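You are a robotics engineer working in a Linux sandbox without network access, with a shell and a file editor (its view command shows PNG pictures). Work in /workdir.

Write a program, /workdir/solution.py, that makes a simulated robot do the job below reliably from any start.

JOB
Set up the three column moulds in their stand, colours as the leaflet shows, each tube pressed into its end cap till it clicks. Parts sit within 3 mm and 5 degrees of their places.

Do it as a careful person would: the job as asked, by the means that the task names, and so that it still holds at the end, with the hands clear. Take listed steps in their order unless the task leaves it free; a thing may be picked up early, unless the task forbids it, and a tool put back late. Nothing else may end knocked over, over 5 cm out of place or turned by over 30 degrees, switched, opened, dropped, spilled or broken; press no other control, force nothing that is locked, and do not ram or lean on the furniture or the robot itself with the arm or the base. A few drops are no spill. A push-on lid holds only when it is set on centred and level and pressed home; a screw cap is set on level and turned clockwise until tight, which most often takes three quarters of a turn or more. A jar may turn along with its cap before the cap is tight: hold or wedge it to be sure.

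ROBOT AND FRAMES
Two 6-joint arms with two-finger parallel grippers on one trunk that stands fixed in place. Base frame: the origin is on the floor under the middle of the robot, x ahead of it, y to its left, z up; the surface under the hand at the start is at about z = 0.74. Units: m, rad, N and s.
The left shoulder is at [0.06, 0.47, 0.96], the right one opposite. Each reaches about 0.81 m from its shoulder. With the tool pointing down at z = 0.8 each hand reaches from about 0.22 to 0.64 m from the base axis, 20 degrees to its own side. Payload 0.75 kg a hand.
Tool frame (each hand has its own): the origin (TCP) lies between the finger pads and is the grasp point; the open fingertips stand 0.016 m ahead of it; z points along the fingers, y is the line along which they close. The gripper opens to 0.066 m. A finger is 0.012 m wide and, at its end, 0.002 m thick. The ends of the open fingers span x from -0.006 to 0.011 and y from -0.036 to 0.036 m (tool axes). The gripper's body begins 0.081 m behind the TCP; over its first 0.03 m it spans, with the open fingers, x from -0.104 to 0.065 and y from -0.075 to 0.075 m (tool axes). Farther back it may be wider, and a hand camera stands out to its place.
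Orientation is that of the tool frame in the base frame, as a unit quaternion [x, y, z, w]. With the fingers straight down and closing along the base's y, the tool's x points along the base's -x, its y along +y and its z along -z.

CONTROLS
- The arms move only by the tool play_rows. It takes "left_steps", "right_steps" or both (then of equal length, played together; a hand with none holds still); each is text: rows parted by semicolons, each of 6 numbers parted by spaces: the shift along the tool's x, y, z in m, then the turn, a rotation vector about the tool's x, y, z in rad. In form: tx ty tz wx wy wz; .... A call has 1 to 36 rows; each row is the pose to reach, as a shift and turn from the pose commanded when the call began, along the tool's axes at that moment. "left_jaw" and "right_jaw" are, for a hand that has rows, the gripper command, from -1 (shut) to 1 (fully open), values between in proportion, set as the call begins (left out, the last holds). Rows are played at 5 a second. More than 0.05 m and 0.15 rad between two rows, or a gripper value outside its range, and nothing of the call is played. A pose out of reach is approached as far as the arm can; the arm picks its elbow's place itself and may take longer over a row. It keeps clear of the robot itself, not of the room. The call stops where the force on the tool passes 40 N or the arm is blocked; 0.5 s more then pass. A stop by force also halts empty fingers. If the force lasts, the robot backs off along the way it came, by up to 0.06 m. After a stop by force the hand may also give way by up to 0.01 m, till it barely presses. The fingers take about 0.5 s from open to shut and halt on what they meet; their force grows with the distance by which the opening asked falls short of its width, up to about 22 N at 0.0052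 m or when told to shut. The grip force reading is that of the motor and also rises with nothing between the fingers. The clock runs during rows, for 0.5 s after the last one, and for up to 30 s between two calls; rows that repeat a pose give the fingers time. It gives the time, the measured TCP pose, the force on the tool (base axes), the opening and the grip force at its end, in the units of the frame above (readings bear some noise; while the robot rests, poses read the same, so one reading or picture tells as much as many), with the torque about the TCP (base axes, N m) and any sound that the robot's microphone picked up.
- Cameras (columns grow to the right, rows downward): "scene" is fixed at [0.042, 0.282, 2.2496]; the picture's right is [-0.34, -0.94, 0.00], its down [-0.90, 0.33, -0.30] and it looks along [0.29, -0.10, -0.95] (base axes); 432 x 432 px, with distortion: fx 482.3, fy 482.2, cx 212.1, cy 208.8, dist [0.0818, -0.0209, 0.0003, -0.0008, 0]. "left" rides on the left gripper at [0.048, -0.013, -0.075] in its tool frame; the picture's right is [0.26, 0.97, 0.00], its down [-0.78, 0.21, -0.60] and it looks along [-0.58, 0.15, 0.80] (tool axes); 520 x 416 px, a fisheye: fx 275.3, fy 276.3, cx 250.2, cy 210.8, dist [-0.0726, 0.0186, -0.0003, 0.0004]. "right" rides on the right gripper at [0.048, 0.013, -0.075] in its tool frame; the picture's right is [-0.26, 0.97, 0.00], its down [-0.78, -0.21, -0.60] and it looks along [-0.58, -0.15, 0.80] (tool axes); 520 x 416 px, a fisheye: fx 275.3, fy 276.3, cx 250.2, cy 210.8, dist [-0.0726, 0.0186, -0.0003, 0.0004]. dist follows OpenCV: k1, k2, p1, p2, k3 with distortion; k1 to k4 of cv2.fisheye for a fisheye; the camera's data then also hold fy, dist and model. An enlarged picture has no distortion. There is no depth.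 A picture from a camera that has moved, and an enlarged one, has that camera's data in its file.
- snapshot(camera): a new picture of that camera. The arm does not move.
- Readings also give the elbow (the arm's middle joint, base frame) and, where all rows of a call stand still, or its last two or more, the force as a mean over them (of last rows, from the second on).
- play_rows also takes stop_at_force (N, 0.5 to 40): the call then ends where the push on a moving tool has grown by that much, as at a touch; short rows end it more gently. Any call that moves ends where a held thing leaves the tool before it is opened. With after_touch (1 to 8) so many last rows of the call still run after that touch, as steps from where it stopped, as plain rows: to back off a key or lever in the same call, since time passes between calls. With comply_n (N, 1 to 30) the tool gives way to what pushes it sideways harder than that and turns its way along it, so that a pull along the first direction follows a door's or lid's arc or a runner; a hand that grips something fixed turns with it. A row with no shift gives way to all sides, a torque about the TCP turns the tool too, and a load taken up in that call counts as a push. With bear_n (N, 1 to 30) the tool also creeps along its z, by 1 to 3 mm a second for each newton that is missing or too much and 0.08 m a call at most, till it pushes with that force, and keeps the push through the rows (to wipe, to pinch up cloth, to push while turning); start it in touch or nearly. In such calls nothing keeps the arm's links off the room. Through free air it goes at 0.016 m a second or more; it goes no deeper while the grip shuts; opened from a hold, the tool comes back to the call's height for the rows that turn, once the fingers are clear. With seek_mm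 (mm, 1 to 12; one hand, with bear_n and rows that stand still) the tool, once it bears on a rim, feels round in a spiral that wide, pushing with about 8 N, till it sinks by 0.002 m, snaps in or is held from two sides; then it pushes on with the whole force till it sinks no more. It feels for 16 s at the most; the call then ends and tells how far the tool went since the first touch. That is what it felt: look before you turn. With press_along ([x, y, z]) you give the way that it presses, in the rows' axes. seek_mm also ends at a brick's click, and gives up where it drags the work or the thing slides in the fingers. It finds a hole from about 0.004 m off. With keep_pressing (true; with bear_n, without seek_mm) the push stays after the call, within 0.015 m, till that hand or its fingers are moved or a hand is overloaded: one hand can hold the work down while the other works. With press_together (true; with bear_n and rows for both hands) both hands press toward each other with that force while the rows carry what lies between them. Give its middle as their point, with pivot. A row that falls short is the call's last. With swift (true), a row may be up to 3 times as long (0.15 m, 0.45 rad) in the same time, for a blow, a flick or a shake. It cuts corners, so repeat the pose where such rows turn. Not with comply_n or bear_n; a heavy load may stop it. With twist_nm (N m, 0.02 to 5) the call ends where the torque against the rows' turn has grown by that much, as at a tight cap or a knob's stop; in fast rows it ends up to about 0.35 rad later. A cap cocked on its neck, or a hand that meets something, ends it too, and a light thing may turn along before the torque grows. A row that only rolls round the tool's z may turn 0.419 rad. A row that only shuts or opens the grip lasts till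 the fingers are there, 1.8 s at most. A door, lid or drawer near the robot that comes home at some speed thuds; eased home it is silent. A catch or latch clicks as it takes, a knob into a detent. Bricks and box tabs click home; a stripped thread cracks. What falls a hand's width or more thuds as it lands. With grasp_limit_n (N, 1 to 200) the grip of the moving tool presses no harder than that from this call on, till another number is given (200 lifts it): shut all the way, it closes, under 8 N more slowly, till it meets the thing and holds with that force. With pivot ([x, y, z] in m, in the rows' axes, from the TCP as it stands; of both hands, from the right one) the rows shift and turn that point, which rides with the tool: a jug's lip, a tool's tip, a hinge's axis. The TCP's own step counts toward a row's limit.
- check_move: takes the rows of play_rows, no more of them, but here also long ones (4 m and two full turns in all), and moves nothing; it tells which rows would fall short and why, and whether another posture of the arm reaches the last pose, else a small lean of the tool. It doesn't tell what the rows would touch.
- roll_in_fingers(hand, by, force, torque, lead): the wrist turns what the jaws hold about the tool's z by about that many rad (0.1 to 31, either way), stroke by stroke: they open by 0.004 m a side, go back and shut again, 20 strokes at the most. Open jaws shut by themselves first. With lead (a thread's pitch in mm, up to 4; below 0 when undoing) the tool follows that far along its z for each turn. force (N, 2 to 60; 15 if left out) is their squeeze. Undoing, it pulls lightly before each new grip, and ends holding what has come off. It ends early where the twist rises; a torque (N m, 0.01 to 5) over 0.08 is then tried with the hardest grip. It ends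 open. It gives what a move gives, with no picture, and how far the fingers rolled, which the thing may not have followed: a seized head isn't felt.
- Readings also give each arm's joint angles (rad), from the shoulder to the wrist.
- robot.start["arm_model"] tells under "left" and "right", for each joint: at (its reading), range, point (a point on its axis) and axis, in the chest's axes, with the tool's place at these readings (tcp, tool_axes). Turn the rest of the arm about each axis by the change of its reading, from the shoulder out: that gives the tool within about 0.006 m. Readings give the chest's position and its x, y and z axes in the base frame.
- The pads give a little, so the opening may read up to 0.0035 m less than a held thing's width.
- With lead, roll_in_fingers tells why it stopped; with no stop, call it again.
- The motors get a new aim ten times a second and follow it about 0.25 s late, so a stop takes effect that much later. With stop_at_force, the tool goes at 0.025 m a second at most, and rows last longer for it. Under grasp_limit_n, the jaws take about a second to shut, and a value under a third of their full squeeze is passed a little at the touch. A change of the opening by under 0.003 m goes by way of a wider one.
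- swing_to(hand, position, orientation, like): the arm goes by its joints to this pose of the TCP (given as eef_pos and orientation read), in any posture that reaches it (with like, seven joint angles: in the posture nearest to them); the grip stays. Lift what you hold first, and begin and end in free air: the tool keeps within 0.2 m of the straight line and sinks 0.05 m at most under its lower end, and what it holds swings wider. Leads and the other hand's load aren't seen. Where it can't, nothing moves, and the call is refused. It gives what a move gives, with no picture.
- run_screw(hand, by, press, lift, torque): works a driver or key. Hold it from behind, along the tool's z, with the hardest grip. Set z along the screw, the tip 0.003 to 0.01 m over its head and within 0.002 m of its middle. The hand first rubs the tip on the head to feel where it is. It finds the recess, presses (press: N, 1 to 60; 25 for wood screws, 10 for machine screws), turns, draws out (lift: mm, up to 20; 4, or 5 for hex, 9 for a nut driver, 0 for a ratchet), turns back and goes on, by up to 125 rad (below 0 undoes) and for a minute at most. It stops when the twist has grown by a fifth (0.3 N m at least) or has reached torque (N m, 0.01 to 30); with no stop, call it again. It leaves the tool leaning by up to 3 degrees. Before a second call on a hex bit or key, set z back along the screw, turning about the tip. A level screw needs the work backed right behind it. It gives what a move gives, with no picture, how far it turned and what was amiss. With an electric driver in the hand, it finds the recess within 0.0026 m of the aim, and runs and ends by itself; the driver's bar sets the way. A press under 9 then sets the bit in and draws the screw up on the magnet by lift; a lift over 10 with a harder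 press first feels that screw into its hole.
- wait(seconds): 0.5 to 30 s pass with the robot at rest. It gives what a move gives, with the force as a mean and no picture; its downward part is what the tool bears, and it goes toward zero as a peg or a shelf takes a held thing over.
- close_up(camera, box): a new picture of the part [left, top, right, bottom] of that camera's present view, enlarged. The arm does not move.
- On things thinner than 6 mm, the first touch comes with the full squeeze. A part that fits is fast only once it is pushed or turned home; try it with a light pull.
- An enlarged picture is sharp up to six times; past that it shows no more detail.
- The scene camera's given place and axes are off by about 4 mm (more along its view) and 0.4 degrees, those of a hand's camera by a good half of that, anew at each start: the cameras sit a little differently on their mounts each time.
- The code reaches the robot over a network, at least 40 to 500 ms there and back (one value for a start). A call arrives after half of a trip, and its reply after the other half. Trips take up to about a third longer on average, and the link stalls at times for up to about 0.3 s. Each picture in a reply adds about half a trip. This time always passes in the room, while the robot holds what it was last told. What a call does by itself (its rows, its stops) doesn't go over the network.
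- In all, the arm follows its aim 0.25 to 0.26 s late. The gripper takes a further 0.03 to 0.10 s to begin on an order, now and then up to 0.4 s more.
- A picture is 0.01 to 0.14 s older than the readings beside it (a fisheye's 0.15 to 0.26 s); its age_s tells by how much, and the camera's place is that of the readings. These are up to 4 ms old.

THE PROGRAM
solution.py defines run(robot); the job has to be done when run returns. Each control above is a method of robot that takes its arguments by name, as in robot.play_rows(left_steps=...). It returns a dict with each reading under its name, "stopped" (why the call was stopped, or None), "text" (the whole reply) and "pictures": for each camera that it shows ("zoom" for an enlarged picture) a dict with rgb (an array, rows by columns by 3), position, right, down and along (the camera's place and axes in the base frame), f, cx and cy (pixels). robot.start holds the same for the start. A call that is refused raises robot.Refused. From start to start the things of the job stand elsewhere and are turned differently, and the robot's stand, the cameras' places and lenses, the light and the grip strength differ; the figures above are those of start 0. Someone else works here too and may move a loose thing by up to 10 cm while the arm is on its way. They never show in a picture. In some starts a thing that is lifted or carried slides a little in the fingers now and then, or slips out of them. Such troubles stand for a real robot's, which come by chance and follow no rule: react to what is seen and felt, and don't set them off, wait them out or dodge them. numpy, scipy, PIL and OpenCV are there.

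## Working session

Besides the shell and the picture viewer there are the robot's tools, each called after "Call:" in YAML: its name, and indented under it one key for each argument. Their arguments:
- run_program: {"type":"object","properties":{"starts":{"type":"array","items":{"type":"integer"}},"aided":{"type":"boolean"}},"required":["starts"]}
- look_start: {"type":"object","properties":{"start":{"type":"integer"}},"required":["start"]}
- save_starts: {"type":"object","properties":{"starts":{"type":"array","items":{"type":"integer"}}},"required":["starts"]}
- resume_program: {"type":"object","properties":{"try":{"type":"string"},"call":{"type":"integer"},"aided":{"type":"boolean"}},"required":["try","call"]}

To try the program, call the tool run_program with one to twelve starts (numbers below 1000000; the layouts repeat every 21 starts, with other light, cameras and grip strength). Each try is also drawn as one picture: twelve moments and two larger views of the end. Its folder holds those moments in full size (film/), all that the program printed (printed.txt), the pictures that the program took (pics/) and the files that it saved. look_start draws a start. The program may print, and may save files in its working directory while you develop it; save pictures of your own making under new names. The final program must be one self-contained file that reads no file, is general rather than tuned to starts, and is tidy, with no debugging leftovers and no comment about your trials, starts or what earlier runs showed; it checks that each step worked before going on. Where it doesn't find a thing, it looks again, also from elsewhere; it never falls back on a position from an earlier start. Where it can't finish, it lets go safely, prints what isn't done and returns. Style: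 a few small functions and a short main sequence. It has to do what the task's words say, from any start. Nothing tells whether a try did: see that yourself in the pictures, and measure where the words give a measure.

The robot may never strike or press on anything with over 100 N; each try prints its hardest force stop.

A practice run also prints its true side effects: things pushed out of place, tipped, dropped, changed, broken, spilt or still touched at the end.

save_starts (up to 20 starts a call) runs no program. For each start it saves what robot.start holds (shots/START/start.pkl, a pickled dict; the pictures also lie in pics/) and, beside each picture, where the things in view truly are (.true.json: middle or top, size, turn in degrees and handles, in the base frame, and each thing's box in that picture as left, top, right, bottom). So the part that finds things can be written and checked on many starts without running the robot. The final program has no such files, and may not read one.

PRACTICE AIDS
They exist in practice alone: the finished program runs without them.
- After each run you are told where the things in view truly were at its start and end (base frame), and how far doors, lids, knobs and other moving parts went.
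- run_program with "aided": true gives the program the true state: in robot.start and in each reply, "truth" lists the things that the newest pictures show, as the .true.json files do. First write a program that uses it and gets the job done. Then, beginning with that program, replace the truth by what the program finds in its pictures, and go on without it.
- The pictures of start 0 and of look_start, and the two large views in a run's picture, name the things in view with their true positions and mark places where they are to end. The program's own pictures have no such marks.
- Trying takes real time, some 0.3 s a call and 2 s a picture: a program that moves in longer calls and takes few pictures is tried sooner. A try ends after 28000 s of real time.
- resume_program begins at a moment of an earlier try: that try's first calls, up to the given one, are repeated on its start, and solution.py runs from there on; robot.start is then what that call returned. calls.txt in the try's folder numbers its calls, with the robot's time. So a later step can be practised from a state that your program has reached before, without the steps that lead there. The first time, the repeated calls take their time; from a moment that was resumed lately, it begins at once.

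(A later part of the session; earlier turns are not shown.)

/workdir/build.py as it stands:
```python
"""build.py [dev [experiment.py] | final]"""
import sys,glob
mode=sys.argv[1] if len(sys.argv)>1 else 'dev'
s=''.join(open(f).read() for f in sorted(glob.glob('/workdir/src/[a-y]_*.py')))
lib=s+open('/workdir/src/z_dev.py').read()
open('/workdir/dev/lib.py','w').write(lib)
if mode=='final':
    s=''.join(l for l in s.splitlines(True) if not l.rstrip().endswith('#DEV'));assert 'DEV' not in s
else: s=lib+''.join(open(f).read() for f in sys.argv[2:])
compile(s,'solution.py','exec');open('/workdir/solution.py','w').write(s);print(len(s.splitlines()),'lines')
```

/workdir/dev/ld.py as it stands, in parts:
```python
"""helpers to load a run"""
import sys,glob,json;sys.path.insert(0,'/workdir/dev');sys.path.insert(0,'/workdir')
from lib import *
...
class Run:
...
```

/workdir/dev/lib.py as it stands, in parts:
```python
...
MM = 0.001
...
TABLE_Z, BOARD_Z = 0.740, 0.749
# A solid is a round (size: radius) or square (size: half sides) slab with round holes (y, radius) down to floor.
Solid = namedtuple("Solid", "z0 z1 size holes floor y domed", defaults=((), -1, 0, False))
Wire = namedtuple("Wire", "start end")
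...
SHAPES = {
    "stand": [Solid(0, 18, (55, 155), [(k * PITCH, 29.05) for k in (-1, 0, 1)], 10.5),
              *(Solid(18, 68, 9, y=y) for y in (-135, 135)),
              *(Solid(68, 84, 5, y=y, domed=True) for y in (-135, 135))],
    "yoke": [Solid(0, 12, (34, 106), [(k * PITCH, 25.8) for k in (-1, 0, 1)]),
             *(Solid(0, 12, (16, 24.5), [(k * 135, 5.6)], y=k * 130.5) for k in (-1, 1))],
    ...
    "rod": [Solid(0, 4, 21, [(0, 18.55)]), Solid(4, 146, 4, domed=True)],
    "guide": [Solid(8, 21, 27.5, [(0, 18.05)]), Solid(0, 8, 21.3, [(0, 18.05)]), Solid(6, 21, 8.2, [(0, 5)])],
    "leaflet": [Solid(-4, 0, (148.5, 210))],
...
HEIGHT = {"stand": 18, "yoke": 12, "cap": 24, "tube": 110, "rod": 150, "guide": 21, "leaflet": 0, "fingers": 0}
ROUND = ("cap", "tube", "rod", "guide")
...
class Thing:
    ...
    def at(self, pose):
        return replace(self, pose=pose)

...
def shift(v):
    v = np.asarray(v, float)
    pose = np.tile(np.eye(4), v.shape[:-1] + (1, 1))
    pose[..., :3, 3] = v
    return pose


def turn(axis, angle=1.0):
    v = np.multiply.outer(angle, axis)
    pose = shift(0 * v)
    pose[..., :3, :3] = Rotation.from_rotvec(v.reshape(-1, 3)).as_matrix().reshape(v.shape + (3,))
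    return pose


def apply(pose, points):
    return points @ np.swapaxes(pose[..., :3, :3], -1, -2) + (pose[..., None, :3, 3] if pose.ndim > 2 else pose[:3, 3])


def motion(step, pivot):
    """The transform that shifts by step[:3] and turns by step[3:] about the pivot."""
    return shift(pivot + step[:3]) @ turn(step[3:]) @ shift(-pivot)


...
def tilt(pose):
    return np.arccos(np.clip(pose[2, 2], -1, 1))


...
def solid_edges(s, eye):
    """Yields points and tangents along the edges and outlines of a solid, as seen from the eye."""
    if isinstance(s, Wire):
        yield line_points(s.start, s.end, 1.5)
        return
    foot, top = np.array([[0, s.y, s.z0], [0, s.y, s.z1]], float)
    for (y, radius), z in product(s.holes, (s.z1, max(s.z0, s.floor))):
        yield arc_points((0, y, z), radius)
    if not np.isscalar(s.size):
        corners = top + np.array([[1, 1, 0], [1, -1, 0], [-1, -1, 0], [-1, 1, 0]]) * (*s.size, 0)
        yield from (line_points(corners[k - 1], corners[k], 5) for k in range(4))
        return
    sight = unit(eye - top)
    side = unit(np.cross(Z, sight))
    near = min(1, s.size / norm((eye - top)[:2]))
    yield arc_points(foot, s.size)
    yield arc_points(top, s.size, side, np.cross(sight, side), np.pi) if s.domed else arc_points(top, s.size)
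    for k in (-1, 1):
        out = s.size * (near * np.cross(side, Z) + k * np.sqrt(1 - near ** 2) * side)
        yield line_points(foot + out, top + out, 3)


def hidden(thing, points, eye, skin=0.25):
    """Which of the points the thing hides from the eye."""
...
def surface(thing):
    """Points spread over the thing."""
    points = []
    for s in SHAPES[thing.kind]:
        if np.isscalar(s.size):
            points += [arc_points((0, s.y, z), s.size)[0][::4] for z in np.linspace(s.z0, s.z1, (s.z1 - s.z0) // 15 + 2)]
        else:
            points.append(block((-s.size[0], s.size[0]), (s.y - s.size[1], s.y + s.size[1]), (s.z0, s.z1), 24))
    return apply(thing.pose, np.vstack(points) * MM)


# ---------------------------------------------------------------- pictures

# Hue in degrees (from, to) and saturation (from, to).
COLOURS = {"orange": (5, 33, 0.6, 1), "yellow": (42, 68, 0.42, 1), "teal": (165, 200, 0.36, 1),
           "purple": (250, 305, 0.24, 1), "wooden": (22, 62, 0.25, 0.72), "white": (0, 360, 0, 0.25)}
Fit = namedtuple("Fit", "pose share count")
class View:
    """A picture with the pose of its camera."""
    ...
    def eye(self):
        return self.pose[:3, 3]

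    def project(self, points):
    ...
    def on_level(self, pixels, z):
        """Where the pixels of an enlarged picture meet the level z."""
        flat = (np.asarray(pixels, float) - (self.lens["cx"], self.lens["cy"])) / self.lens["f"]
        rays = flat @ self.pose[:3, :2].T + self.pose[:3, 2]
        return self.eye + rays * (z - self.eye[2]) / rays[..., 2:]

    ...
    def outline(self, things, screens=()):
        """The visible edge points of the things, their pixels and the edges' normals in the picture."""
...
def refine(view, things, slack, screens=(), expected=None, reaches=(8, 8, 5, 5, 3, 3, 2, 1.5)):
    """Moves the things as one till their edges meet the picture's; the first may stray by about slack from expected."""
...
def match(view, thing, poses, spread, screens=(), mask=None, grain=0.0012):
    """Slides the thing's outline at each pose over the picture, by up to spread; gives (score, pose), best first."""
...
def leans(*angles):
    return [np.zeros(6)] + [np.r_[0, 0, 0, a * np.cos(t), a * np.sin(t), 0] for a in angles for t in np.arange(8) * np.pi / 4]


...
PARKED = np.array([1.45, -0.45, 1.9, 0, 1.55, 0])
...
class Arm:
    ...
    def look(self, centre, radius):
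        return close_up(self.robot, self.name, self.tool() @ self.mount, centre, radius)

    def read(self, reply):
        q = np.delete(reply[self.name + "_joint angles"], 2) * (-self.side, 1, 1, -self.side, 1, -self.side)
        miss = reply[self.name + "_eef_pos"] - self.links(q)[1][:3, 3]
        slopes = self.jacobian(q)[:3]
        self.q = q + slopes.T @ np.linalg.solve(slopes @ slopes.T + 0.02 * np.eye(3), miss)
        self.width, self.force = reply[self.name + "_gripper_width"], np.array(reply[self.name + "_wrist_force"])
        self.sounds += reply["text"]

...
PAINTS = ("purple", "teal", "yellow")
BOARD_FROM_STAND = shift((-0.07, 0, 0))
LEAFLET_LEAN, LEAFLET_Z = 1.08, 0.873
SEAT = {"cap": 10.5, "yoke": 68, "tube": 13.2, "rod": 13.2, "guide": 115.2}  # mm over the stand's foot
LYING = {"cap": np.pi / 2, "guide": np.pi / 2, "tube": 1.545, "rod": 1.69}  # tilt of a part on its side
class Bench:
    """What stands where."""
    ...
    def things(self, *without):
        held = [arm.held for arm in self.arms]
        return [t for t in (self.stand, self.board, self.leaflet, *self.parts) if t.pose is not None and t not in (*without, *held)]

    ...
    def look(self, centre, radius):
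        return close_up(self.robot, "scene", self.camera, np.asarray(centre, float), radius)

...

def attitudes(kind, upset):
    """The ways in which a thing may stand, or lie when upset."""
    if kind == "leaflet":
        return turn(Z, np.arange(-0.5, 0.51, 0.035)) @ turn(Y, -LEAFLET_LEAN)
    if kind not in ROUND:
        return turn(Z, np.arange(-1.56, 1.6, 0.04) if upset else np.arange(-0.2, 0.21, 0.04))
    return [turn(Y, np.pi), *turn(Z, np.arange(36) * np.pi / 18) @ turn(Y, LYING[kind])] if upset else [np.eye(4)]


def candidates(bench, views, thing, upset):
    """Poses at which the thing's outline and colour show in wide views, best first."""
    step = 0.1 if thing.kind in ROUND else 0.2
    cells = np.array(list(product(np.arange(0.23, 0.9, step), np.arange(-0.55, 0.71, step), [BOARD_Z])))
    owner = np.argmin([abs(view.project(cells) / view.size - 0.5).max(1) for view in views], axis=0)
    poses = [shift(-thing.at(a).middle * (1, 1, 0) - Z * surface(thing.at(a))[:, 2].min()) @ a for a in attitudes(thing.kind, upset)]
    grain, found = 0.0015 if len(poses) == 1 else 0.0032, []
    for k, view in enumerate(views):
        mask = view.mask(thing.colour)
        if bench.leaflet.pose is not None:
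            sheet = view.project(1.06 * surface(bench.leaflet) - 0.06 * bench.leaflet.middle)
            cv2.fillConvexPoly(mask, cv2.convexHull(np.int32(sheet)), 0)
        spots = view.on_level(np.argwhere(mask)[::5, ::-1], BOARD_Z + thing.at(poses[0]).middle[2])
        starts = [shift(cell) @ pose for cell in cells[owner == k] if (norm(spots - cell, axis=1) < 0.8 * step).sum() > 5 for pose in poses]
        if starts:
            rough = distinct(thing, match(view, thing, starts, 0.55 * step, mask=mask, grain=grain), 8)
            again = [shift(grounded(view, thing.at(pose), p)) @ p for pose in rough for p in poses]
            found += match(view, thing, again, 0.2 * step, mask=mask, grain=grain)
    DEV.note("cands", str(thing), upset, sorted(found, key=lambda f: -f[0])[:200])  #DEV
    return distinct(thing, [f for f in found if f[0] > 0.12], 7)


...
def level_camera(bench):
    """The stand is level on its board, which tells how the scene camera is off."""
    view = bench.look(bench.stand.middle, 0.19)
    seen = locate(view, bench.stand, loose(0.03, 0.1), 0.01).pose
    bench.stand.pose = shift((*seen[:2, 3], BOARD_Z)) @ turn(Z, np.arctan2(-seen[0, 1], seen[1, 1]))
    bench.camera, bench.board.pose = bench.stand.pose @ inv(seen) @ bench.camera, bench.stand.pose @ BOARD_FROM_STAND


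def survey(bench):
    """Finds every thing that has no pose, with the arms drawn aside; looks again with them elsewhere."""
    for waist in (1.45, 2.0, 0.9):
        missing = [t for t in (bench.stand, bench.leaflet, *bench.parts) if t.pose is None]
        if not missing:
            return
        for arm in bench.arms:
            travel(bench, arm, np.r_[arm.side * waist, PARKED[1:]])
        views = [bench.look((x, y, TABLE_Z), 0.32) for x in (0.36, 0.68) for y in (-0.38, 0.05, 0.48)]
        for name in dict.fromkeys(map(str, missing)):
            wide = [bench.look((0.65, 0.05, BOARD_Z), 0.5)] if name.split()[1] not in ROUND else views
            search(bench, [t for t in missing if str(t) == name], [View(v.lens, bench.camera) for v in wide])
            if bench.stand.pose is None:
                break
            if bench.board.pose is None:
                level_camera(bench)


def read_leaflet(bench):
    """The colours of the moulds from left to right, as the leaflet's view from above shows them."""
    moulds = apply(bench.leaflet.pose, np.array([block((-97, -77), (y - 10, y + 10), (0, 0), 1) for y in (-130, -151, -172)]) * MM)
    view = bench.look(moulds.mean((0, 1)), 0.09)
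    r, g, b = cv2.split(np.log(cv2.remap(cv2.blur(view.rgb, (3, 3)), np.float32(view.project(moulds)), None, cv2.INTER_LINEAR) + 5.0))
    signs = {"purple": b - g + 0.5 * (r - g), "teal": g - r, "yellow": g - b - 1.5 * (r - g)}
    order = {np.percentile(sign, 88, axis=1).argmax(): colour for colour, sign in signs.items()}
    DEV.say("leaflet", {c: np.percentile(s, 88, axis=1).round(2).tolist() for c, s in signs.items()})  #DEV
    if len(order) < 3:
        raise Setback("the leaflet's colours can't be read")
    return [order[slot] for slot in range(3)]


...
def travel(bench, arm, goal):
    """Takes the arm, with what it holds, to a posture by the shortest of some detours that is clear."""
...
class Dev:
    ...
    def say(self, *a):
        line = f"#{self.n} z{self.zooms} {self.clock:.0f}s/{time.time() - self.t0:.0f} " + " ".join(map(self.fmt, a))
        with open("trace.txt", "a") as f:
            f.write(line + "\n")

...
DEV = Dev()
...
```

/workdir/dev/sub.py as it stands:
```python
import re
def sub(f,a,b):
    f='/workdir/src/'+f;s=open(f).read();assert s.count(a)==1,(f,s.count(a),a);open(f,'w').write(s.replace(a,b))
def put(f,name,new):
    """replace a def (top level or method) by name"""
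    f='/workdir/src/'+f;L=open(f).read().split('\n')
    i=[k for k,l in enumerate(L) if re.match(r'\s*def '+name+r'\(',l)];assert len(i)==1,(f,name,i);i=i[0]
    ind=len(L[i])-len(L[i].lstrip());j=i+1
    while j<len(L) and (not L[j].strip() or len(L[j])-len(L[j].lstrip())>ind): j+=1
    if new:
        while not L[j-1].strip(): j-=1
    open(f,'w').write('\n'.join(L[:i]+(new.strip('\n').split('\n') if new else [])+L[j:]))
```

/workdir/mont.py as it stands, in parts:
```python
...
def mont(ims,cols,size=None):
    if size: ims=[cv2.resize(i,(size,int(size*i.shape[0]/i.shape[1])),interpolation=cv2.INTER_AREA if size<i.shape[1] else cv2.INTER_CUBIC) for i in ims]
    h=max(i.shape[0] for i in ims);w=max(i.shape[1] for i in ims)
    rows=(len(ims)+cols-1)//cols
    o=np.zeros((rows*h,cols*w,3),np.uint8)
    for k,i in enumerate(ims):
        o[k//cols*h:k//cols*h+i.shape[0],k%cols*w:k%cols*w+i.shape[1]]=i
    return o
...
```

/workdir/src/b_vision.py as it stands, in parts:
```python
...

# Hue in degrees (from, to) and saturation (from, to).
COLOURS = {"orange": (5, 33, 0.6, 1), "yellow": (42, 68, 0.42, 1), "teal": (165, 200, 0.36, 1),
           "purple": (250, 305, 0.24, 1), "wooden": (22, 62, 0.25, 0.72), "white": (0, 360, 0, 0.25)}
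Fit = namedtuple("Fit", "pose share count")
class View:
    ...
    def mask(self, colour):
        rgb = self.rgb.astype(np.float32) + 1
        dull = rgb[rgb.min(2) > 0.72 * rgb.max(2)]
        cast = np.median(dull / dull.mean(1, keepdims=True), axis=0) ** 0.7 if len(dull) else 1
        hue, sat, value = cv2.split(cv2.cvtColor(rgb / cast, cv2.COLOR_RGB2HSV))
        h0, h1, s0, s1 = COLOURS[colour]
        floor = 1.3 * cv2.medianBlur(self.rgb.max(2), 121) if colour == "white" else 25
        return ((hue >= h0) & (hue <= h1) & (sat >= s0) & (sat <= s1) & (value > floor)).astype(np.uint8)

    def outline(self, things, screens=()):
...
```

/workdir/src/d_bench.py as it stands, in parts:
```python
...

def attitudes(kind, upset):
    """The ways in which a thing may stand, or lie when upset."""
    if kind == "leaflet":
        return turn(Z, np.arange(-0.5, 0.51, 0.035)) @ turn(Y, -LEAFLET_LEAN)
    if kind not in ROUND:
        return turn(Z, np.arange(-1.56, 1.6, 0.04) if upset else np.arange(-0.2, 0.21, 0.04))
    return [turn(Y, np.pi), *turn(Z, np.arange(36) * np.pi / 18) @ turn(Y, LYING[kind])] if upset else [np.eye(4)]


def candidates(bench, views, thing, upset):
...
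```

```bash
cd /workdir && cat > /tmp/ed.py <<'E'
import sys;sys.path.insert(0,'/workdir/dev')
from sub import *
sub('a_geom.py','''Solid = namedtuple("Solid", "z0 z1 size holes floor y domed", defaults=((), -1, 0, False))''','''Solid = namedtuple("Solid", "z0 z1 size holes floor y domed rims", defaults=((), -1, 0, False, None))''')
sub('a_geom.py','product(s.holes, (s.z1, max(s.z0, s.floor)))','product(s.holes, s.rims or (s.z1, max(s.z0, s.floor)))')
sub('a_geom.py','[Solid(8, 21, 27.5, [(0, 18.05)]), Solid(0, 8, 21.3, [(0, 18.05)]), Solid','[Solid(8, 21, 27.5, [(0, 18.05)], rims=[21]), Solid(0, 8, 21.3, [(0, 18.05)], rims=[0]), Solid')
put('d_bench.py','rested','''
    def rested(self, thing, way=Z):
        """The thing's pose, moved along the way onto whatever is under it."""
        points = surface(thing)
        floor = np.full(len(points), {"stand": BOARD_Z, "yoke": BOARD_Z + 0.01, "leaflet": BOARD_Z}.get(thing.kind, TABLE_Z))
        for fixture in (self.board, self.stand) if thing.kind in SEAT else ():
            plate = SHAPES[fixture.kind][0]
            over = (abs(apply(inv(fixture.pose), points)[:, :2]) / MM + 5 < plate.size).all(1)
            floor[over] = floor[over].clip(BOARD_Z + plate.z1 * MM)
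        return shift(way / way[2] * (floor - points[:, 2]).max()) @ thing.pose
''')
for n in('candidates','grounded','distinct'): put('d_bench.py',n,'')
put('d_bench.py','attitudes','''
def attitudes(kind):
    """The ways in which a thing may stand or lie."""
    if kind == "leaflet":
        return turn(Z, np.arange(-0.5, 0.51, 0.03)) @ turn(Y, -LEAFLET_LEAN)
    if kind not in ROUND:
        return turn(Z, np.arange(-1.56, 1.6, 0.03) if kind == "yoke" else np.arange(-0.21, 0.22, 0.03))
    return [np.eye(4), *[turn(Y, np.pi)] * (kind != "rod"), *turn(Z, np.arange(48) * np.pi / 24) @ turn(Y, LYING[kind])]


def blobs(bench, views, thing):
    """The places where the thing's colour shows and no known thing accounts for it, largest first."""
    spots = []
    for view in views:
        pixels = np.argwhere(view.mask(thing.colour)[::2, ::2])[:, ::-1] * 2
        for known in bench.things(bench.board, *[bench.stand] * (thing.colour in PAINTS)):
            pixels = pixels[~hidden(known, view.on_level(pixels, TABLE_Z), view.eye, -5)]
        spots.append(view.on_level(pixels, BOARD_Z + HEIGHT[thing.kind] * MM / 2))
    spots = np.unique(np.round(np.vstack(spots) / 0.005), axis=0) * 0.005
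    spots = spots[(abs(spots[:, :2] - BENCH_MIDDLE[:2]) < BENCH_SPAN).all(1)]
    for _ in range(8):
        if len(spots) > 8:
            near = max(cKDTree(spots).query_ball_point(spots[::1 + len(spots) // 500], extent(thing.kind)), key=len)
            if len(near) > 8:
                yield spots[near].mean(0)
            spots = np.delete(spots, near, 0)
''')
put('d_bench.py','inspect','''
def inspect(bench, thing, spot):
    """Fits the thing, in whatever attitude, in a close view of the spot."""
    def settled(pose, sway):
        for _ in range(2):
            fit = refine(view, [thing.at(pose)], (0.03, 0.03, 0.0002, sway, sway, 0.2), screens, bench.rested(thing.at(pose), spot - view.eye))
            pose = fit.pose
        pixels = view.outline([thing.at(pose)], screens)[1].astype(int)
        coloured = cv2.dilate(mask, np.ones((7, 7)))[pixels[:, 1], pixels[:, 0]].sum() / (len(pixels) + 1)
        return fit._replace(share=fit.share * min(1, coloured / 0.5))

    reach = extent(thing.kind)
    view, screens = bench.look(spot, 0.03 + 1.5 * reach), [t for t in bench.things() if t.kind in ROUND]
    mask = view.mask(thing.colour)
    poses = [shift(spot - thing.at(a).middle) @ a for a in attitudes(thing.kind)]
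    for spread, keep in ((reach, 7), (0.012, 4)):
        poses = [pose for starts in (poses[:1], poses[1:]) for _, pose in match(view, thing, starts, spread, screens, mask, 0.002)[:keep]]
        poses = [bench.rested(thing.at(pose), spot - view.eye) for pose in poses]
    fits = [settled(pose, 0.003 if thing.kind in SEAT else 0.03) for pose in poses]
    best = max(fits, key=lambda fit: fit.count + 12 * (fit is fits[0]))
    if thing.kind in ("cap", "guide"):
        leaning = max((settled(motion(v, thing.at(fits[0].pose).middle) @ fits[0].pose, 0.2) for v in leans(0.27)), key=lambda fit: fit.count)
        best = leaning if leaning.share > best.share + 0.12 else best
    DEV.fit(view, thing.at(poses[0]), best, screens)  #DEV
    DEV.say("inspect", thing, best)  #DEV
    return best
''')
put('d_bench.py','search','''
def search(bench, thing, views):
    """Gives the thing a pose if the wide views show it."""
    best = Fit(None, 0.5, 0)
    for spot in blobs(bench, [View(view.lens, bench.camera) for view in views], thing):
        fit = inspect(bench, thing, spot)
        if fit.share > best.share and all(norm(thing.at(fit.pose).middle - t.middle) > 0.02 for t in bench.things() if t.kind in ROUND):
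            best = fit
        if best.share > 0.68:
            break
    thing.pose = best.pose
''')
put('d_bench.py','survey','''
def survey(bench):
    """Finds every thing that has no pose, with the arms drawn aside; looks again with them elsewhere."""
    for waist in (1.45, 2.0, 0.9):
        missing = [t for t in (bench.stand, bench.leaflet, *bench.parts) if t.pose is None]
        if not missing:
            return
        for arm in bench.arms:
            travel(bench, arm, np.r_[arm.side * waist, PARKED[1:]])
        views = [bench.look(BENCH_MIDDLE + (x, y, 0), 0.32) for x in (-0.16, 0.16) for y in (-0.43, 0, 0.43)]
        for thing in missing:
            search(bench, thing, views)
            if bench.stand.pose is None:
                break
            if bench.board.pose is None:
                level_camera(bench)
''')
sub('d_bench.py','LEAFLET_LEAN, LEAFLET_Z = 1.08, 0.873','BENCH_MIDDLE, BENCH_SPAN = np.array([0.52, 0.05, TABLE_Z]), (0.42, 0.7)\nLEAFLET_LEAN = 1.03')
sub('a_geom.py','''    return apply(thing.pose, np.vstack(points) * MM)
''','''    return apply(thing.pose, np.vstack(points) * MM)


def extent(kind):
    """The radius of the ball that a thing fills."""
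    thing = Thing(kind, "", np.eye(4))
    return norm(surface(thing) - thing.middle, axis=1).max()
''')
sub('d_bench.py','"yellow": g - b - 1.5 * (r - g)}','"yellow": np.minimum(r, g) - b}')
E
python3 /tmp/ed.py; python3 build.py dev; cat > dev/fake.py <<'E'
from ld import *
import lib,os
os.makedirs('/tmp/w',exist_ok=True);os.chdir('/tmp/w')
class Fake:
    """emulates scene close-ups from the tiles of run 012"""
    def __init__(s,n):
        r=Run(f'012_start{n}');s.start=pickle.load(open(r.dir+'/start.pkl','rb'));p=pickle.load(open(r.dir+'/parked.pkl','rb'));s.truth=p['truth']+s.start['truth']
        s.whole=View(p['pictures']['scene']);L=s.whole.lens;s.f,s.c=6*L['f'],np.array([6*L['cx'],6*L['cy']]);s.big=np.zeros((2592,2592,3),np.uint8);s.pics=[]
        for k in range(len(r.zs)):
            t=r.pic(k+1);a=s.f/t['f'];v=View(t);px=s.whole.project(v.on_level(np.stack(np.meshgrid(np.arange(3,432,6),np.arange(3,432,6)),-1),.74))
            ref=cv2.remap(L['rgb'],np.float32(px),None,cv2.INTER_LINEAR,borderMode=cv2.BORDER_REPLICATE);g=np.median((ref+1.)/(cv2.resize(t['rgb'],(72,72),interpolation=cv2.INTER_AREA)+1.),axis=(0,1))
            cv2.warpAffine((t['rgb']*g).clip(0,255).astype(np.uint8),np.array([[a,0,s.c[0]-a*t['cx']],[0,a,s.c[1]-a*t['cy']]]),(2592,2592),dst=s.big,flags=cv2.INTER_LINEAR,borderMode=cv2.BORDER_TRANSPARENT)
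        s.proto={k:t[k] for k in('position','right','down','along')}
    def close_up(s,camera,box):
        L=s.whole.lens;b=(np.array(box,float).reshape(2,2)-(L['cx'],L['cy']))/L['f'];r2=(b**2).sum(1,keepdims=True);b=b/(1+L['dist'][0]*r2+L['dist'][1]*r2**2)*s.f+s.c
        h=int(np.ptp(b,axis=0).max()/2);o=(b.mean(0)-h).astype(int);crop=cv2.warpAffine(s.big,np.float32([[1,0,-o[0]],[0,1,-o[1]]]),(2*h,2*h),borderMode=cv2.BORDER_REPLICATE);a=432/(2*h)
        d=dict(s.proto,rgb=cv2.resize(crop,(432,432),interpolation=cv2.INTER_AREA),f=s.f*a,cx=(s.c[0]-o[0]+.5)*a-.5,cy=(s.c[1]-o[1]+.5)*a-.5,number=len(s.pics)+1);s.pics.append(d)
        return {'pictures':{'zoom':d}}
    def pic(s,n): return s.pics[n-1]
    draw=Run.draw
if __name__=='__main__':
    lib.travel=lambda *a:None;ims=[]
    for n in map(int,sys.argv[2:]):
        t0=time.time();f=Fake(n);b=Bench(f);DEV.log=[];survey(b);o=f'{n} {time.time()-t0:.0f}s z{len(f.pics)} '
        try: o+=''.join(c[0] for c in read_leaflet(b))
        except Exception as e: o+=' LEAFLET '+str(e)
        off=0
        for t in(b.stand,*b.parts):
            if t.pose is None: o+=f' | {t} MISSING';ims+=[f.draw(e) for e in DEV.log if e[2]=='fit' and e[5][:2]==(t.kind,t.colour)][:2];continue
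            T=min([x for x in f.truth if x['name'].endswith(t.kind)],key=lambda x:norm(x['centre']-t.middle));d=(t.middle-T['centre']-off)*1000
            if t is b.stand: off=d*(1,1,0)/1000;continue
            e=[e for e in DEV.log if e[2]=='fit' and e[6][0] is t.pose][0]
            if norm(d)>4.5 or abs(np.degrees(tilt(t.pose))-T['tilt'])>4 or e[6][1]<.65: o+=f" | {t} {d} t{np.degrees(tilt(t.pose)):.0f}/{T['tilt']} s{e[6][1]:.2f}";ims.append(f.draw(e))
        print(o);pickle.dump((b.camera,[t.pose for t in(b.stand,b.board,b.leaflet,*b.parts)]),open(f'/tmp/w/survey{n}.pkl','wb'))
    if ims: cv2.imwrite(f'/tmp/m{sys.argv[1]}.png',mont(ims[:12],4,380))
E
cd dev; export OMP_NUM_THREADS=1; (python3 fake.py 1 43 44 45 46 47 49 & python3 fake.py 2 52 55 56 57 60 61; wait) 2>&1 | tail -30
```

```text
964 lines
43 21s z32 pty | white tube [ 44.2 176.3   0.4] t89/89 s0.69 | teal rod [1.2 1.2 0.6] t97/97 s0.61
44 25s z44 pty | white tube [   89.5 -1015.9   -37.6] t89/0 s0.60
45 17s z29 pty | white tube [349.5 224.8 -37.6] t89/0 s0.79 | yellow guide [  38.1 -132.8   13.5] t90/12 s0.71
46 21s z36 pty | white tube [-142.   211.9    0.4] t89/89 s0.77 | white tube [-25.2 247.9   0.4] t89/89 s0.89 | yellow guide [  19.3 -130.7   17.5] t90/0 s0.58
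47 21s z41 pty | orange cap [5.4 0.2 0. ] t0/0 s0.85 | white tube [-374.8  357.1  -37.6] t89/0 s0.78 | white tube [4.5 0.6 0.1] t0/0 s0.96 | teal guide [-5.4  1.3  0.5] t0/0 s0.80
49 21s z33 pty | yellow guide [ -2.5 273.   26.5] t90/0 s0.61
52 18s z28 pty | white tube [335.8 154.3 -37.6] t89/0 s0.70 | white tube [-56.4 264.6 -37.6] t89/0 s0.84 | white tube [172.6 200.5 -37.6] t89/0 s0.76 | yellow guide [314.5 146.1  16.5] t90/20 s0.62
55 25s z43 pty
56 33s z69 pty | white tube [365.8 -77.  -28.6] t89/0 s0.52 | white tube [ 87.2 163.4 -28.7] t89/0 s0.52 | white tube [142.5  93.2 -28.6] t89/0 s0.51
57 16s z27 pty | white tube [333.4 132.8   0.4] t89/89 s0.73 | white tube [-190.6  390.2  -37.6] t89/0 s0.75
60 29s z47  LEAFLET the leaflet's colours can't be read | yellow guide [-159.5 -153.6    8.5] t90/0 s0.70
61 23s z37 pty | white tube [-369.   205.3  -28.6] t89/0 s0.69
```

View /tmp/m1.png

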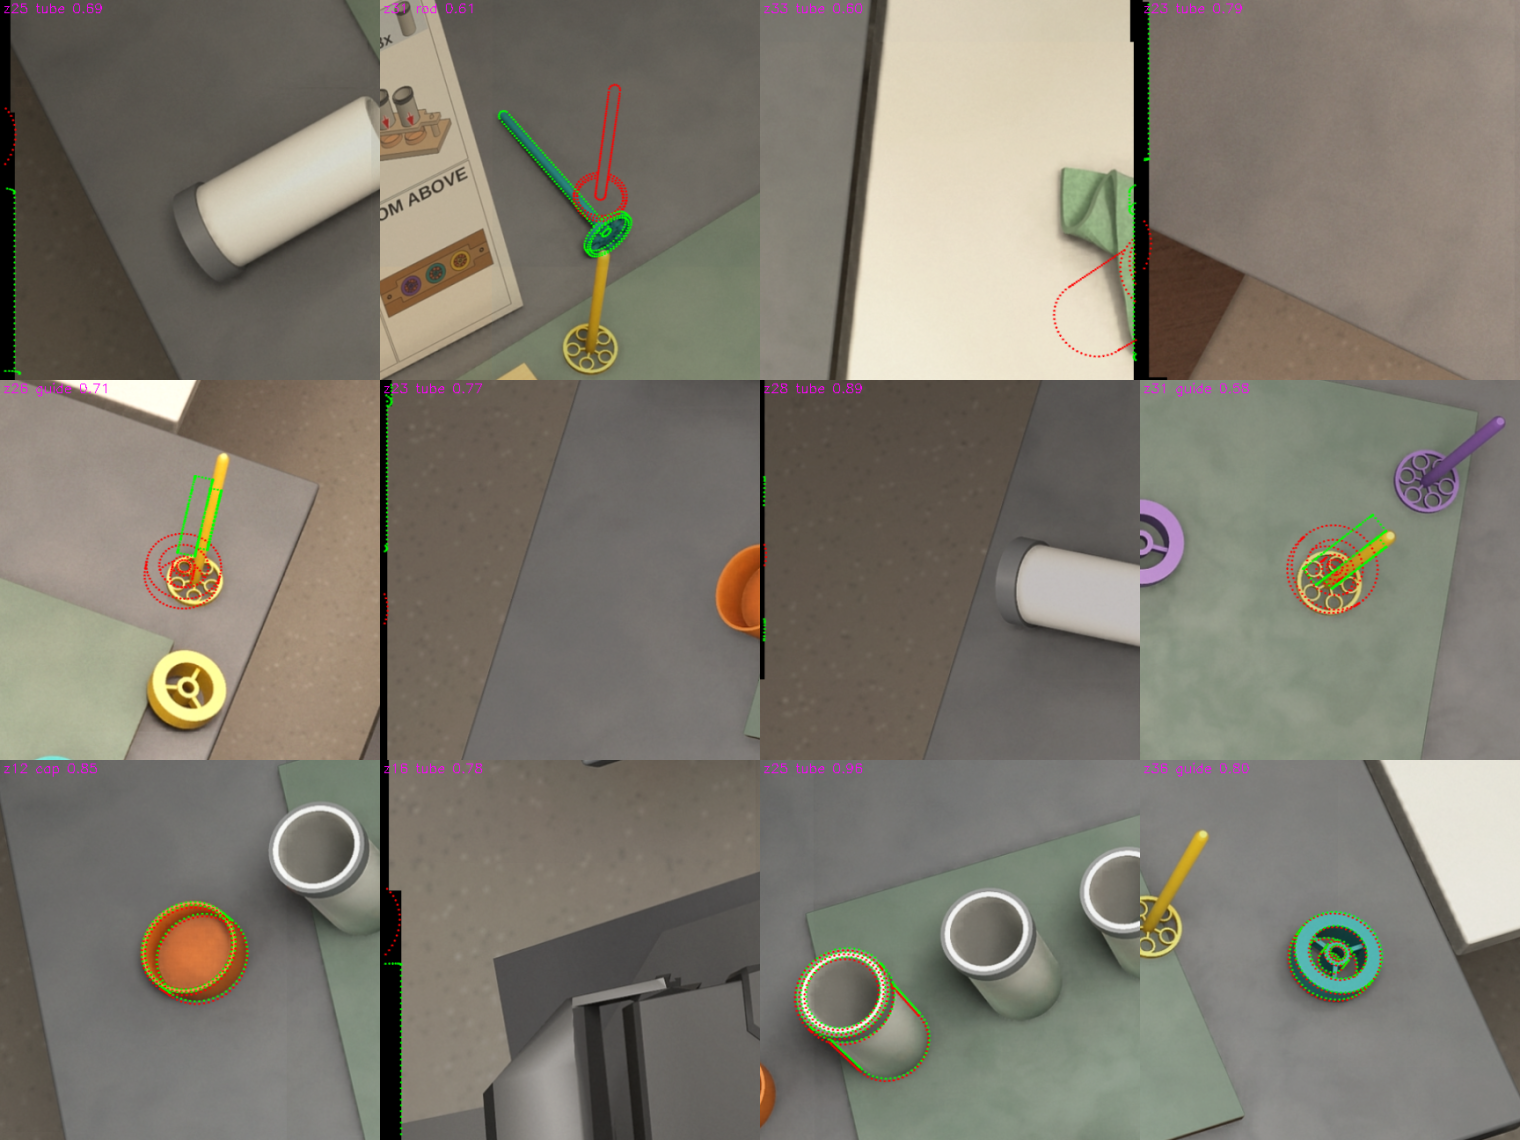

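```bash
cd /workdir && cat > /tmp/ed.py <<'E'
import sys;sys.path.insert(0,'/workdir/dev')
from sub import *
put('d_bench.py','attitudes','''
def attitudes(kind, upset):
    """The ways in which a thing may stand, or lie when upset."""
    if kind == "leaflet":
        return turn(Z, np.arange(-0.5, 0.51, 0.03)) @ turn(Y, -LEAFLET_LEAN)
    if kind not in ROUND:
        return turn(Z, np.arange(-1.56, 1.6, 0.03) if upset else np.arange(-0.21, 0.22, 0.03))
    return [turn(Y, np.pi), *turn(Z, np.arange(48) * np.pi / 24) @ turn(Y, LYING[kind])] if upset else [np.eye(4)]
''')
put('d_bench.py','inspect','''
def inspect(bench, thing, spot, upset):
    """Fits the thing in a close view of the spot; the fit counts only as far as the thing's colour fills it."""
    def rest(pose):
        return bench.rested(thing.at(pose), spot - view.eye)

    def fitted(pose, sway):
        for reaches in ((8, 8, 5, 5, 3), (3, 2, 1.5)):
            pose, *_ = fit = refine(view, [thing.at(pose)], (0.03, 0.03, 0.0002, sway, sway, 0.2), screens, rest(pose), reaches)
        return fit

    view = bench.look(spot, 0.03 + 1.5 * extent(thing.kind))
    mask, screens = view.mask(thing.colour), [t for t in bench.things() if t.kind in ROUND]
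    poses = [shift(spot - thing.at(a).middle) @ a for a in attitudes(thing.kind, upset)]
    for spread, keep in ((0.8 * extent(thing.kind), 12), (0.012, 8)):
        poses = [rest(pose) for _, pose in match(view, thing, poses, spread, screens, mask, 0.002)[:keep]]
    best = max((fitted(pose, 0.03 if upset or thing.kind not in SEAT else 0.002) for pose in poses), key=lambda fit: fit.count)
    if thing.kind in SEAT and tilt(best.pose) < 0.1:
        leaning = max((fitted(motion(v, thing.at(best.pose).middle) @ best.pose, 0.2) for v in leans(0.27)), key=lambda fit: fit.count)
        best = leaning if leaning.share > best.share + 0.12 else best
    ground = view.on_level(np.indices(mask.shape)[::-1, ::3, ::3].reshape(2, -1).T, TABLE_Z)
    inside, around = (hidden(thing.at(best.pose), ground, view.eye, skin) for skin in (0, -8))
    filled = np.subtract(*(mask[::3, ::3].ravel()[area].sum() / (area.sum() + 1) for area in (inside, around & ~inside)))
    best = best._replace(share=best.share * min(1, filled / (0.6 if upset else 0.04 if thing.colour == "white" else 0.3)))
    DEV.fit(view, thing.at(poses[0]), best, screens)  #DEV
    DEV.say("inspect", thing, best, "filled %.2f" % filled)  #DEV
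    return best
''')
sub('d_bench.py','def search(bench, thing, views):','def search(bench, thing, views, upset):')
sub('d_bench.py','inspect(bench, thing, spot)\n','inspect(bench, thing, spot, upset)\n')
sub('d_bench.py','''        if best.share > 0.68:''','''        if best.share > 0.7:''')
sub('d_bench.py','''        for thing in missing:
            search(bench, thing, views)
            if bench.stand.pose is None:
                break
            if bench.board.pose is None:
''','''        for upset, thing in product((False, True), missing):
            if thing.pose is None and (thing is bench.stand or bench.stand.pose is not None):
                search(bench, thing, views, upset)
            if bench.board.pose is None and bench.stand.pose is not None:
''')
E
python3 /tmp/ed.py; python3 build.py dev; cd dev; python3 - <<'E'
s=open('fake.py').read()
s=s.replace("s.big=np.zeros((2592,2592,3),np.uint8);","g=(np.stack(np.meshgrid(np.arange(432),np.arange(432)),-1)*6+2.5-s.c)/s.f;s.big=cv2.resize(cv2.remap(L['rgb'],np.float32(s.whole.project(s.whole.eye+g@s.whole.pose[:3,:2].T+s.whole.pose[:3,2])),None,cv2.INTER_LINEAR,borderMode=cv2.BORDER_REPLICATE),(2592,2592));")
open('fake.py','w').write(s)
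E
export OMP_NUM_THREADS=1; (python3 fake.py 1 43 44 45 46 47 49 & python3 fake.py 2 52 55 56 57 60 61; wait) 2>&1 | tail -30
```

```text
964 lines
52 14s z44 pty | yellow guide MISSING
55 12s z31 pty | orange cap [-0.7 -0.6  0. ] t0/0 s0.63
56 20s z64 pty | yellow guide MISSING
57 18s z55 pty | white tube MISSING
60 44s z91 pty | wooden yoke MISSING | orange cap [-0.3 -0.3  0. ] t0/0 s0.64 | yellow guide MISSING
61 17s z53 pty | wooden yoke [0.1 0.  0. ] t0/0 s0.57 | yellow guide MISSING
43 33s z84 pty | orange cap [-0.8 -0.5  0. ] t0/0 s0.62 | white tube MISSING | yellow guide MISSING | teal rod [1.3 1.4 1. ] t96/97 s0.62
44 33s z89 pty | white tube MISSING
45 35s z66  LEAFLET 'NoneType' object is not subscriptable | wooden stand MISSING | wooden yoke MISSING | orange cap MISSING | white tube MISSING | orange cap MISSING | white tube MISSING | orange cap MISSING | white tube MISSING | purple guide MISSING | teal guide MISSING | yellow guide MISSING | purple rod MISSING | teal rod MISSING | yellow rod MISSING
46 26s z74 pty | white tube MISSING | yellow guide MISSING
47 12s z45 pty | orange cap [5.4 0.3 0. ] t0/0 s0.85 | white tube [4.5 0.6 0.1] t0/0 s0.97 | teal guide [-5.4  1.3  0.5] t0/0 s0.80 | yellow guide MISSING
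49 10s z41 pty | yellow guide MISSING
```

```bash
cd /workdir/dev; cat > l4.py <<'E'
from fake import *
ims=[]
for n,cols in((43,('yellow','white')),(45,('wooden','white')),(60,('wooden','yellow')),(57,('wooden','white'))):
    f=Fake(n);b=Bench(f)
    for k,c in enumerate((None,)+cols):
        v=b.look((.45,{'white':.45,'yellow':-.2}.get(c,0),.74),.32 if c!='white' else .25);im=v.rgb[...,::-1].copy()
        if c: im[v.mask(c)>0]=(255,0,255)
        ims.append(im)
cv2.imwrite('/tmp/m.png',mont(ims[0::3]+ims[1::3]+ims[2::3],4,380))
E
python3 l4.py; grep -h "yellow guide\|stand\|yoke" /tmp/w/trace.txt | grep filled | awk '{print $5,$6,$7,$8,$10,$11,$12,$14}' | awk '$7 ~ /n[0-9][0-9][0-9]/' | sort | uniq | awk 'NR%2==0' | head -40
```

```text
wooden stand fit[(495.5 130.9 t0.6) s0.83 n471] 0.37
wooden stand fit[(544.2 -33.3 t0.5) s0.86 n494] 0.39
wooden stand fit[(546.4 72.1 t0.4) s0.57 n341] 0.22
wooden stand fit[(548.1 25.3 t0.7) s0.85 n490] 0.36
wooden stand fit[(548.7 11.0 t0.7) s0.46 n496] 0.16
wooden stand fit[(549.3 10.3 t0.9) s0.44 n483] 0.16
wooden stand fit[(600.6 69.0 t2.0) s0.74 n382] 0.46
wooden stand fit[(605.1 61.4 t0.5) s0.87 n505] 0.44
wooden yoke fit[(342.9 131.9 t0.0) s0.84 n357] 0.56
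wooden yoke fit[(390.6 -32.0 t0.0) s0.84 n359] 0.44
wooden yoke fit[(393.1 71.3 t0.0) s0.20 n380] 0.07
wooden yoke fit[(393.1 71.3 t0.0) s0.21 n404] 0.07
wooden yoke fit[(394.1 71.2 t8.1) s-0.07 n415] -0.05
wooden yoke fit[(394.1 71.3 t8.2) s-0.04 n446] -0.03
wooden yoke fit[(403.1 78.7 t0.0) s0.83 n351] 0.31
wooden yoke fit[(450.7 69.9 t0.0) s0.91 n412] 0.53
wooden yoke fit[(451.2 91.4 t0.0) s0.28 n119] 0.17
yellow guide fit[(308.1 -111.3 t12.0) s-0.01 n158] -0.00
yellow guide fit[(323.9 -153.9 t0.1) s0.11 n124] 0.04
yellow guide fit[(325.8 -161.7 t15.1) s0.28 n138] 0.11
yellow guide fit[(388.3 -247.0 t0.1) s0.11 n151] 0.04
yellow guide fit[(411.1 -356.4 t0.1) s0.76 n138] 0.31
yellow guide fit[(611.2 -164.4 t0.1) s0.77 n137] 0.68
yellow guide fit[(669.4 -454.4 t83.1) s0.19 n108] 0.19
```

View /tmp/m.png

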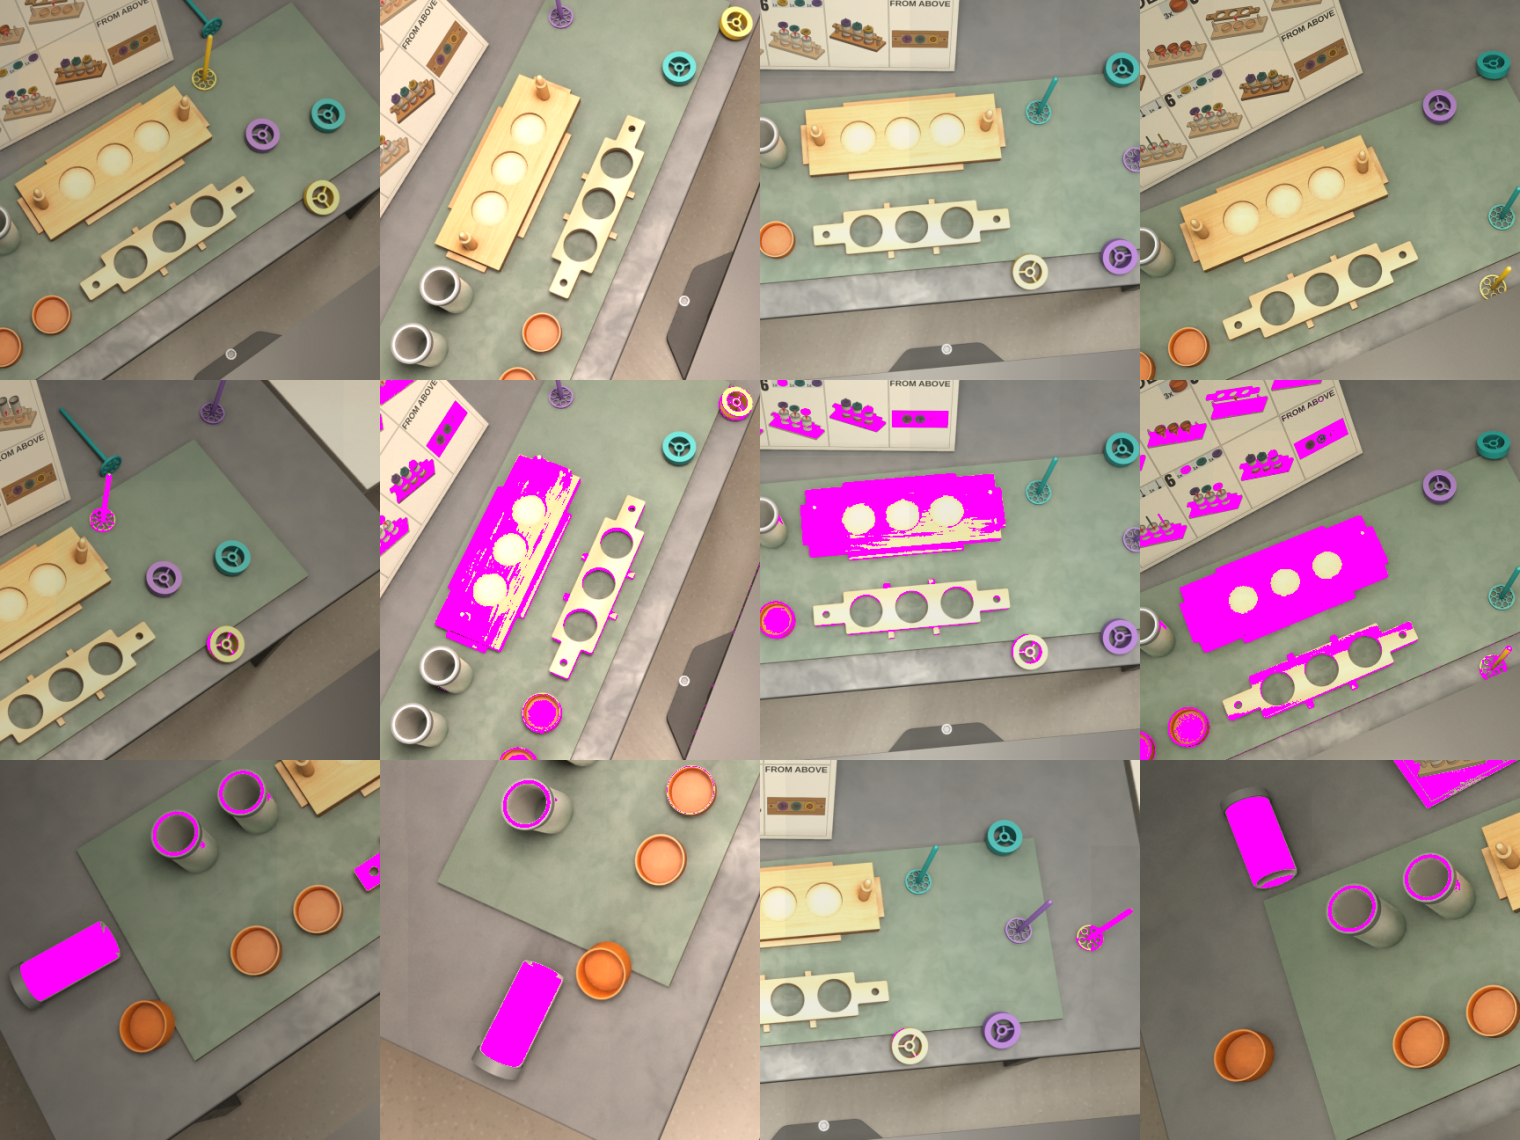

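```bash
cd /workdir && grep -h "tube" /tmp/w/trace.txt | grep " t[89][0-9]\." | grep "filled 0.[5-9]" | cut -d' ' -f5- | sort | uniq | head; cat > /tmp/ed.py <<'E'
import sys;sys.path.insert(0,'/workdir/dev')
from sub import *
sub('b_vision.py','''# Hue in degrees (from, to) and saturation (from, to).
COLOURS = {"orange": (5, 33, 0.6, 1), "yellow": (42, 68, 0.42, 1), "teal": (165, 200, 0.36, 1),
           "purple": (250, 305, 0.24, 1), "wooden": (22, 62, 0.25, 0.72), "white": (0, 360, 0, 0.25)}''','''# Hue in degrees (from, to), least saturation, and the saturation up to which a glaring pixel counts anyway.
COLOURS = {"orange": (5, 35, 0.35, 0), "yellow": (40, 72, 0.35, 0.35), "teal": (165, 205, 0.3, 0),
           "purple": (245, 310, 0.17, 0), "wooden": (22, 62, 0.25, 0.25), "white": (0, 0, 1, 0.25)}''')
sub('b_vision.py','''        h0, h1, s0, s1 = COLOURS[colour]
        floor = 1.3 * cv2.medianBlur(self.rgb.max(2), 121) if colour == "white" else 25
        return ((hue >= h0) & (hue <= h1) & (sat >= s0) & (sat <= s1) & (value > floor)).astype(np.uint8)
''','''        low, high, vivid, pale = COLOURS[colour]
        glaring = self.rgb.max(2) > 1.25 * cv2.medianBlur(self.rgb.max(2), 241)
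        return np.uint8((hue > low) & (hue < high) & (sat > vivid) & (value > 25) | glaring & (sat < pale))
''')
E
python3 /tmp/ed.py; python3 build.py dev; cd dev; rm /tmp/w/trace.txt;export OMP_NUM_THREADS=1; (python3 fake.py 1 43 44 45 46 47 49 & python3 fake.py 2 52 55 56 57 60 61; wait) 2>&1 | tail -30
```

```text
964 lines
43 45s z114 pty | yellow guide MISSING | teal rod [1.3 1.4 1.1] t96/97 s0.61 | yellow rod [-10.8  11.2   3.3] t10/0 s0.66
44 24s z62 pty
45 46s z122 pty | yellow guide [  92.7 -237.9   14.7] t99/12 s0.51 | yellow rod MISSING
46 18s z54 pty
47 14s z44 pty | orange cap [5.4 0.2 0. ] t0/0 s0.85 | teal guide [-5.4  1.3  0.5] t0/0 s0.80
49 35s z101 pty | yellow guide MISSING
52 20s z52  LEAFLET the leaflet's colours can't be read | yellow guide [-1.1 -0.1 -3.5] t0/10 s0.78
55 61s z148 pty | white tube MISSING | yellow rod MISSING
56 108s z272 pty | white tube MISSING | white tube MISSING | white tube MISSING | yellow guide MISSING | yellow rod MISSING
57 68s z176 pty | yellow guide MISSING | yellow rod MISSING
60 38s z111 pty | yellow guide MISSING
61 20s z55 pty | yellow guide [  92.4 -240.4   14.8] t100/11 s0.51
```

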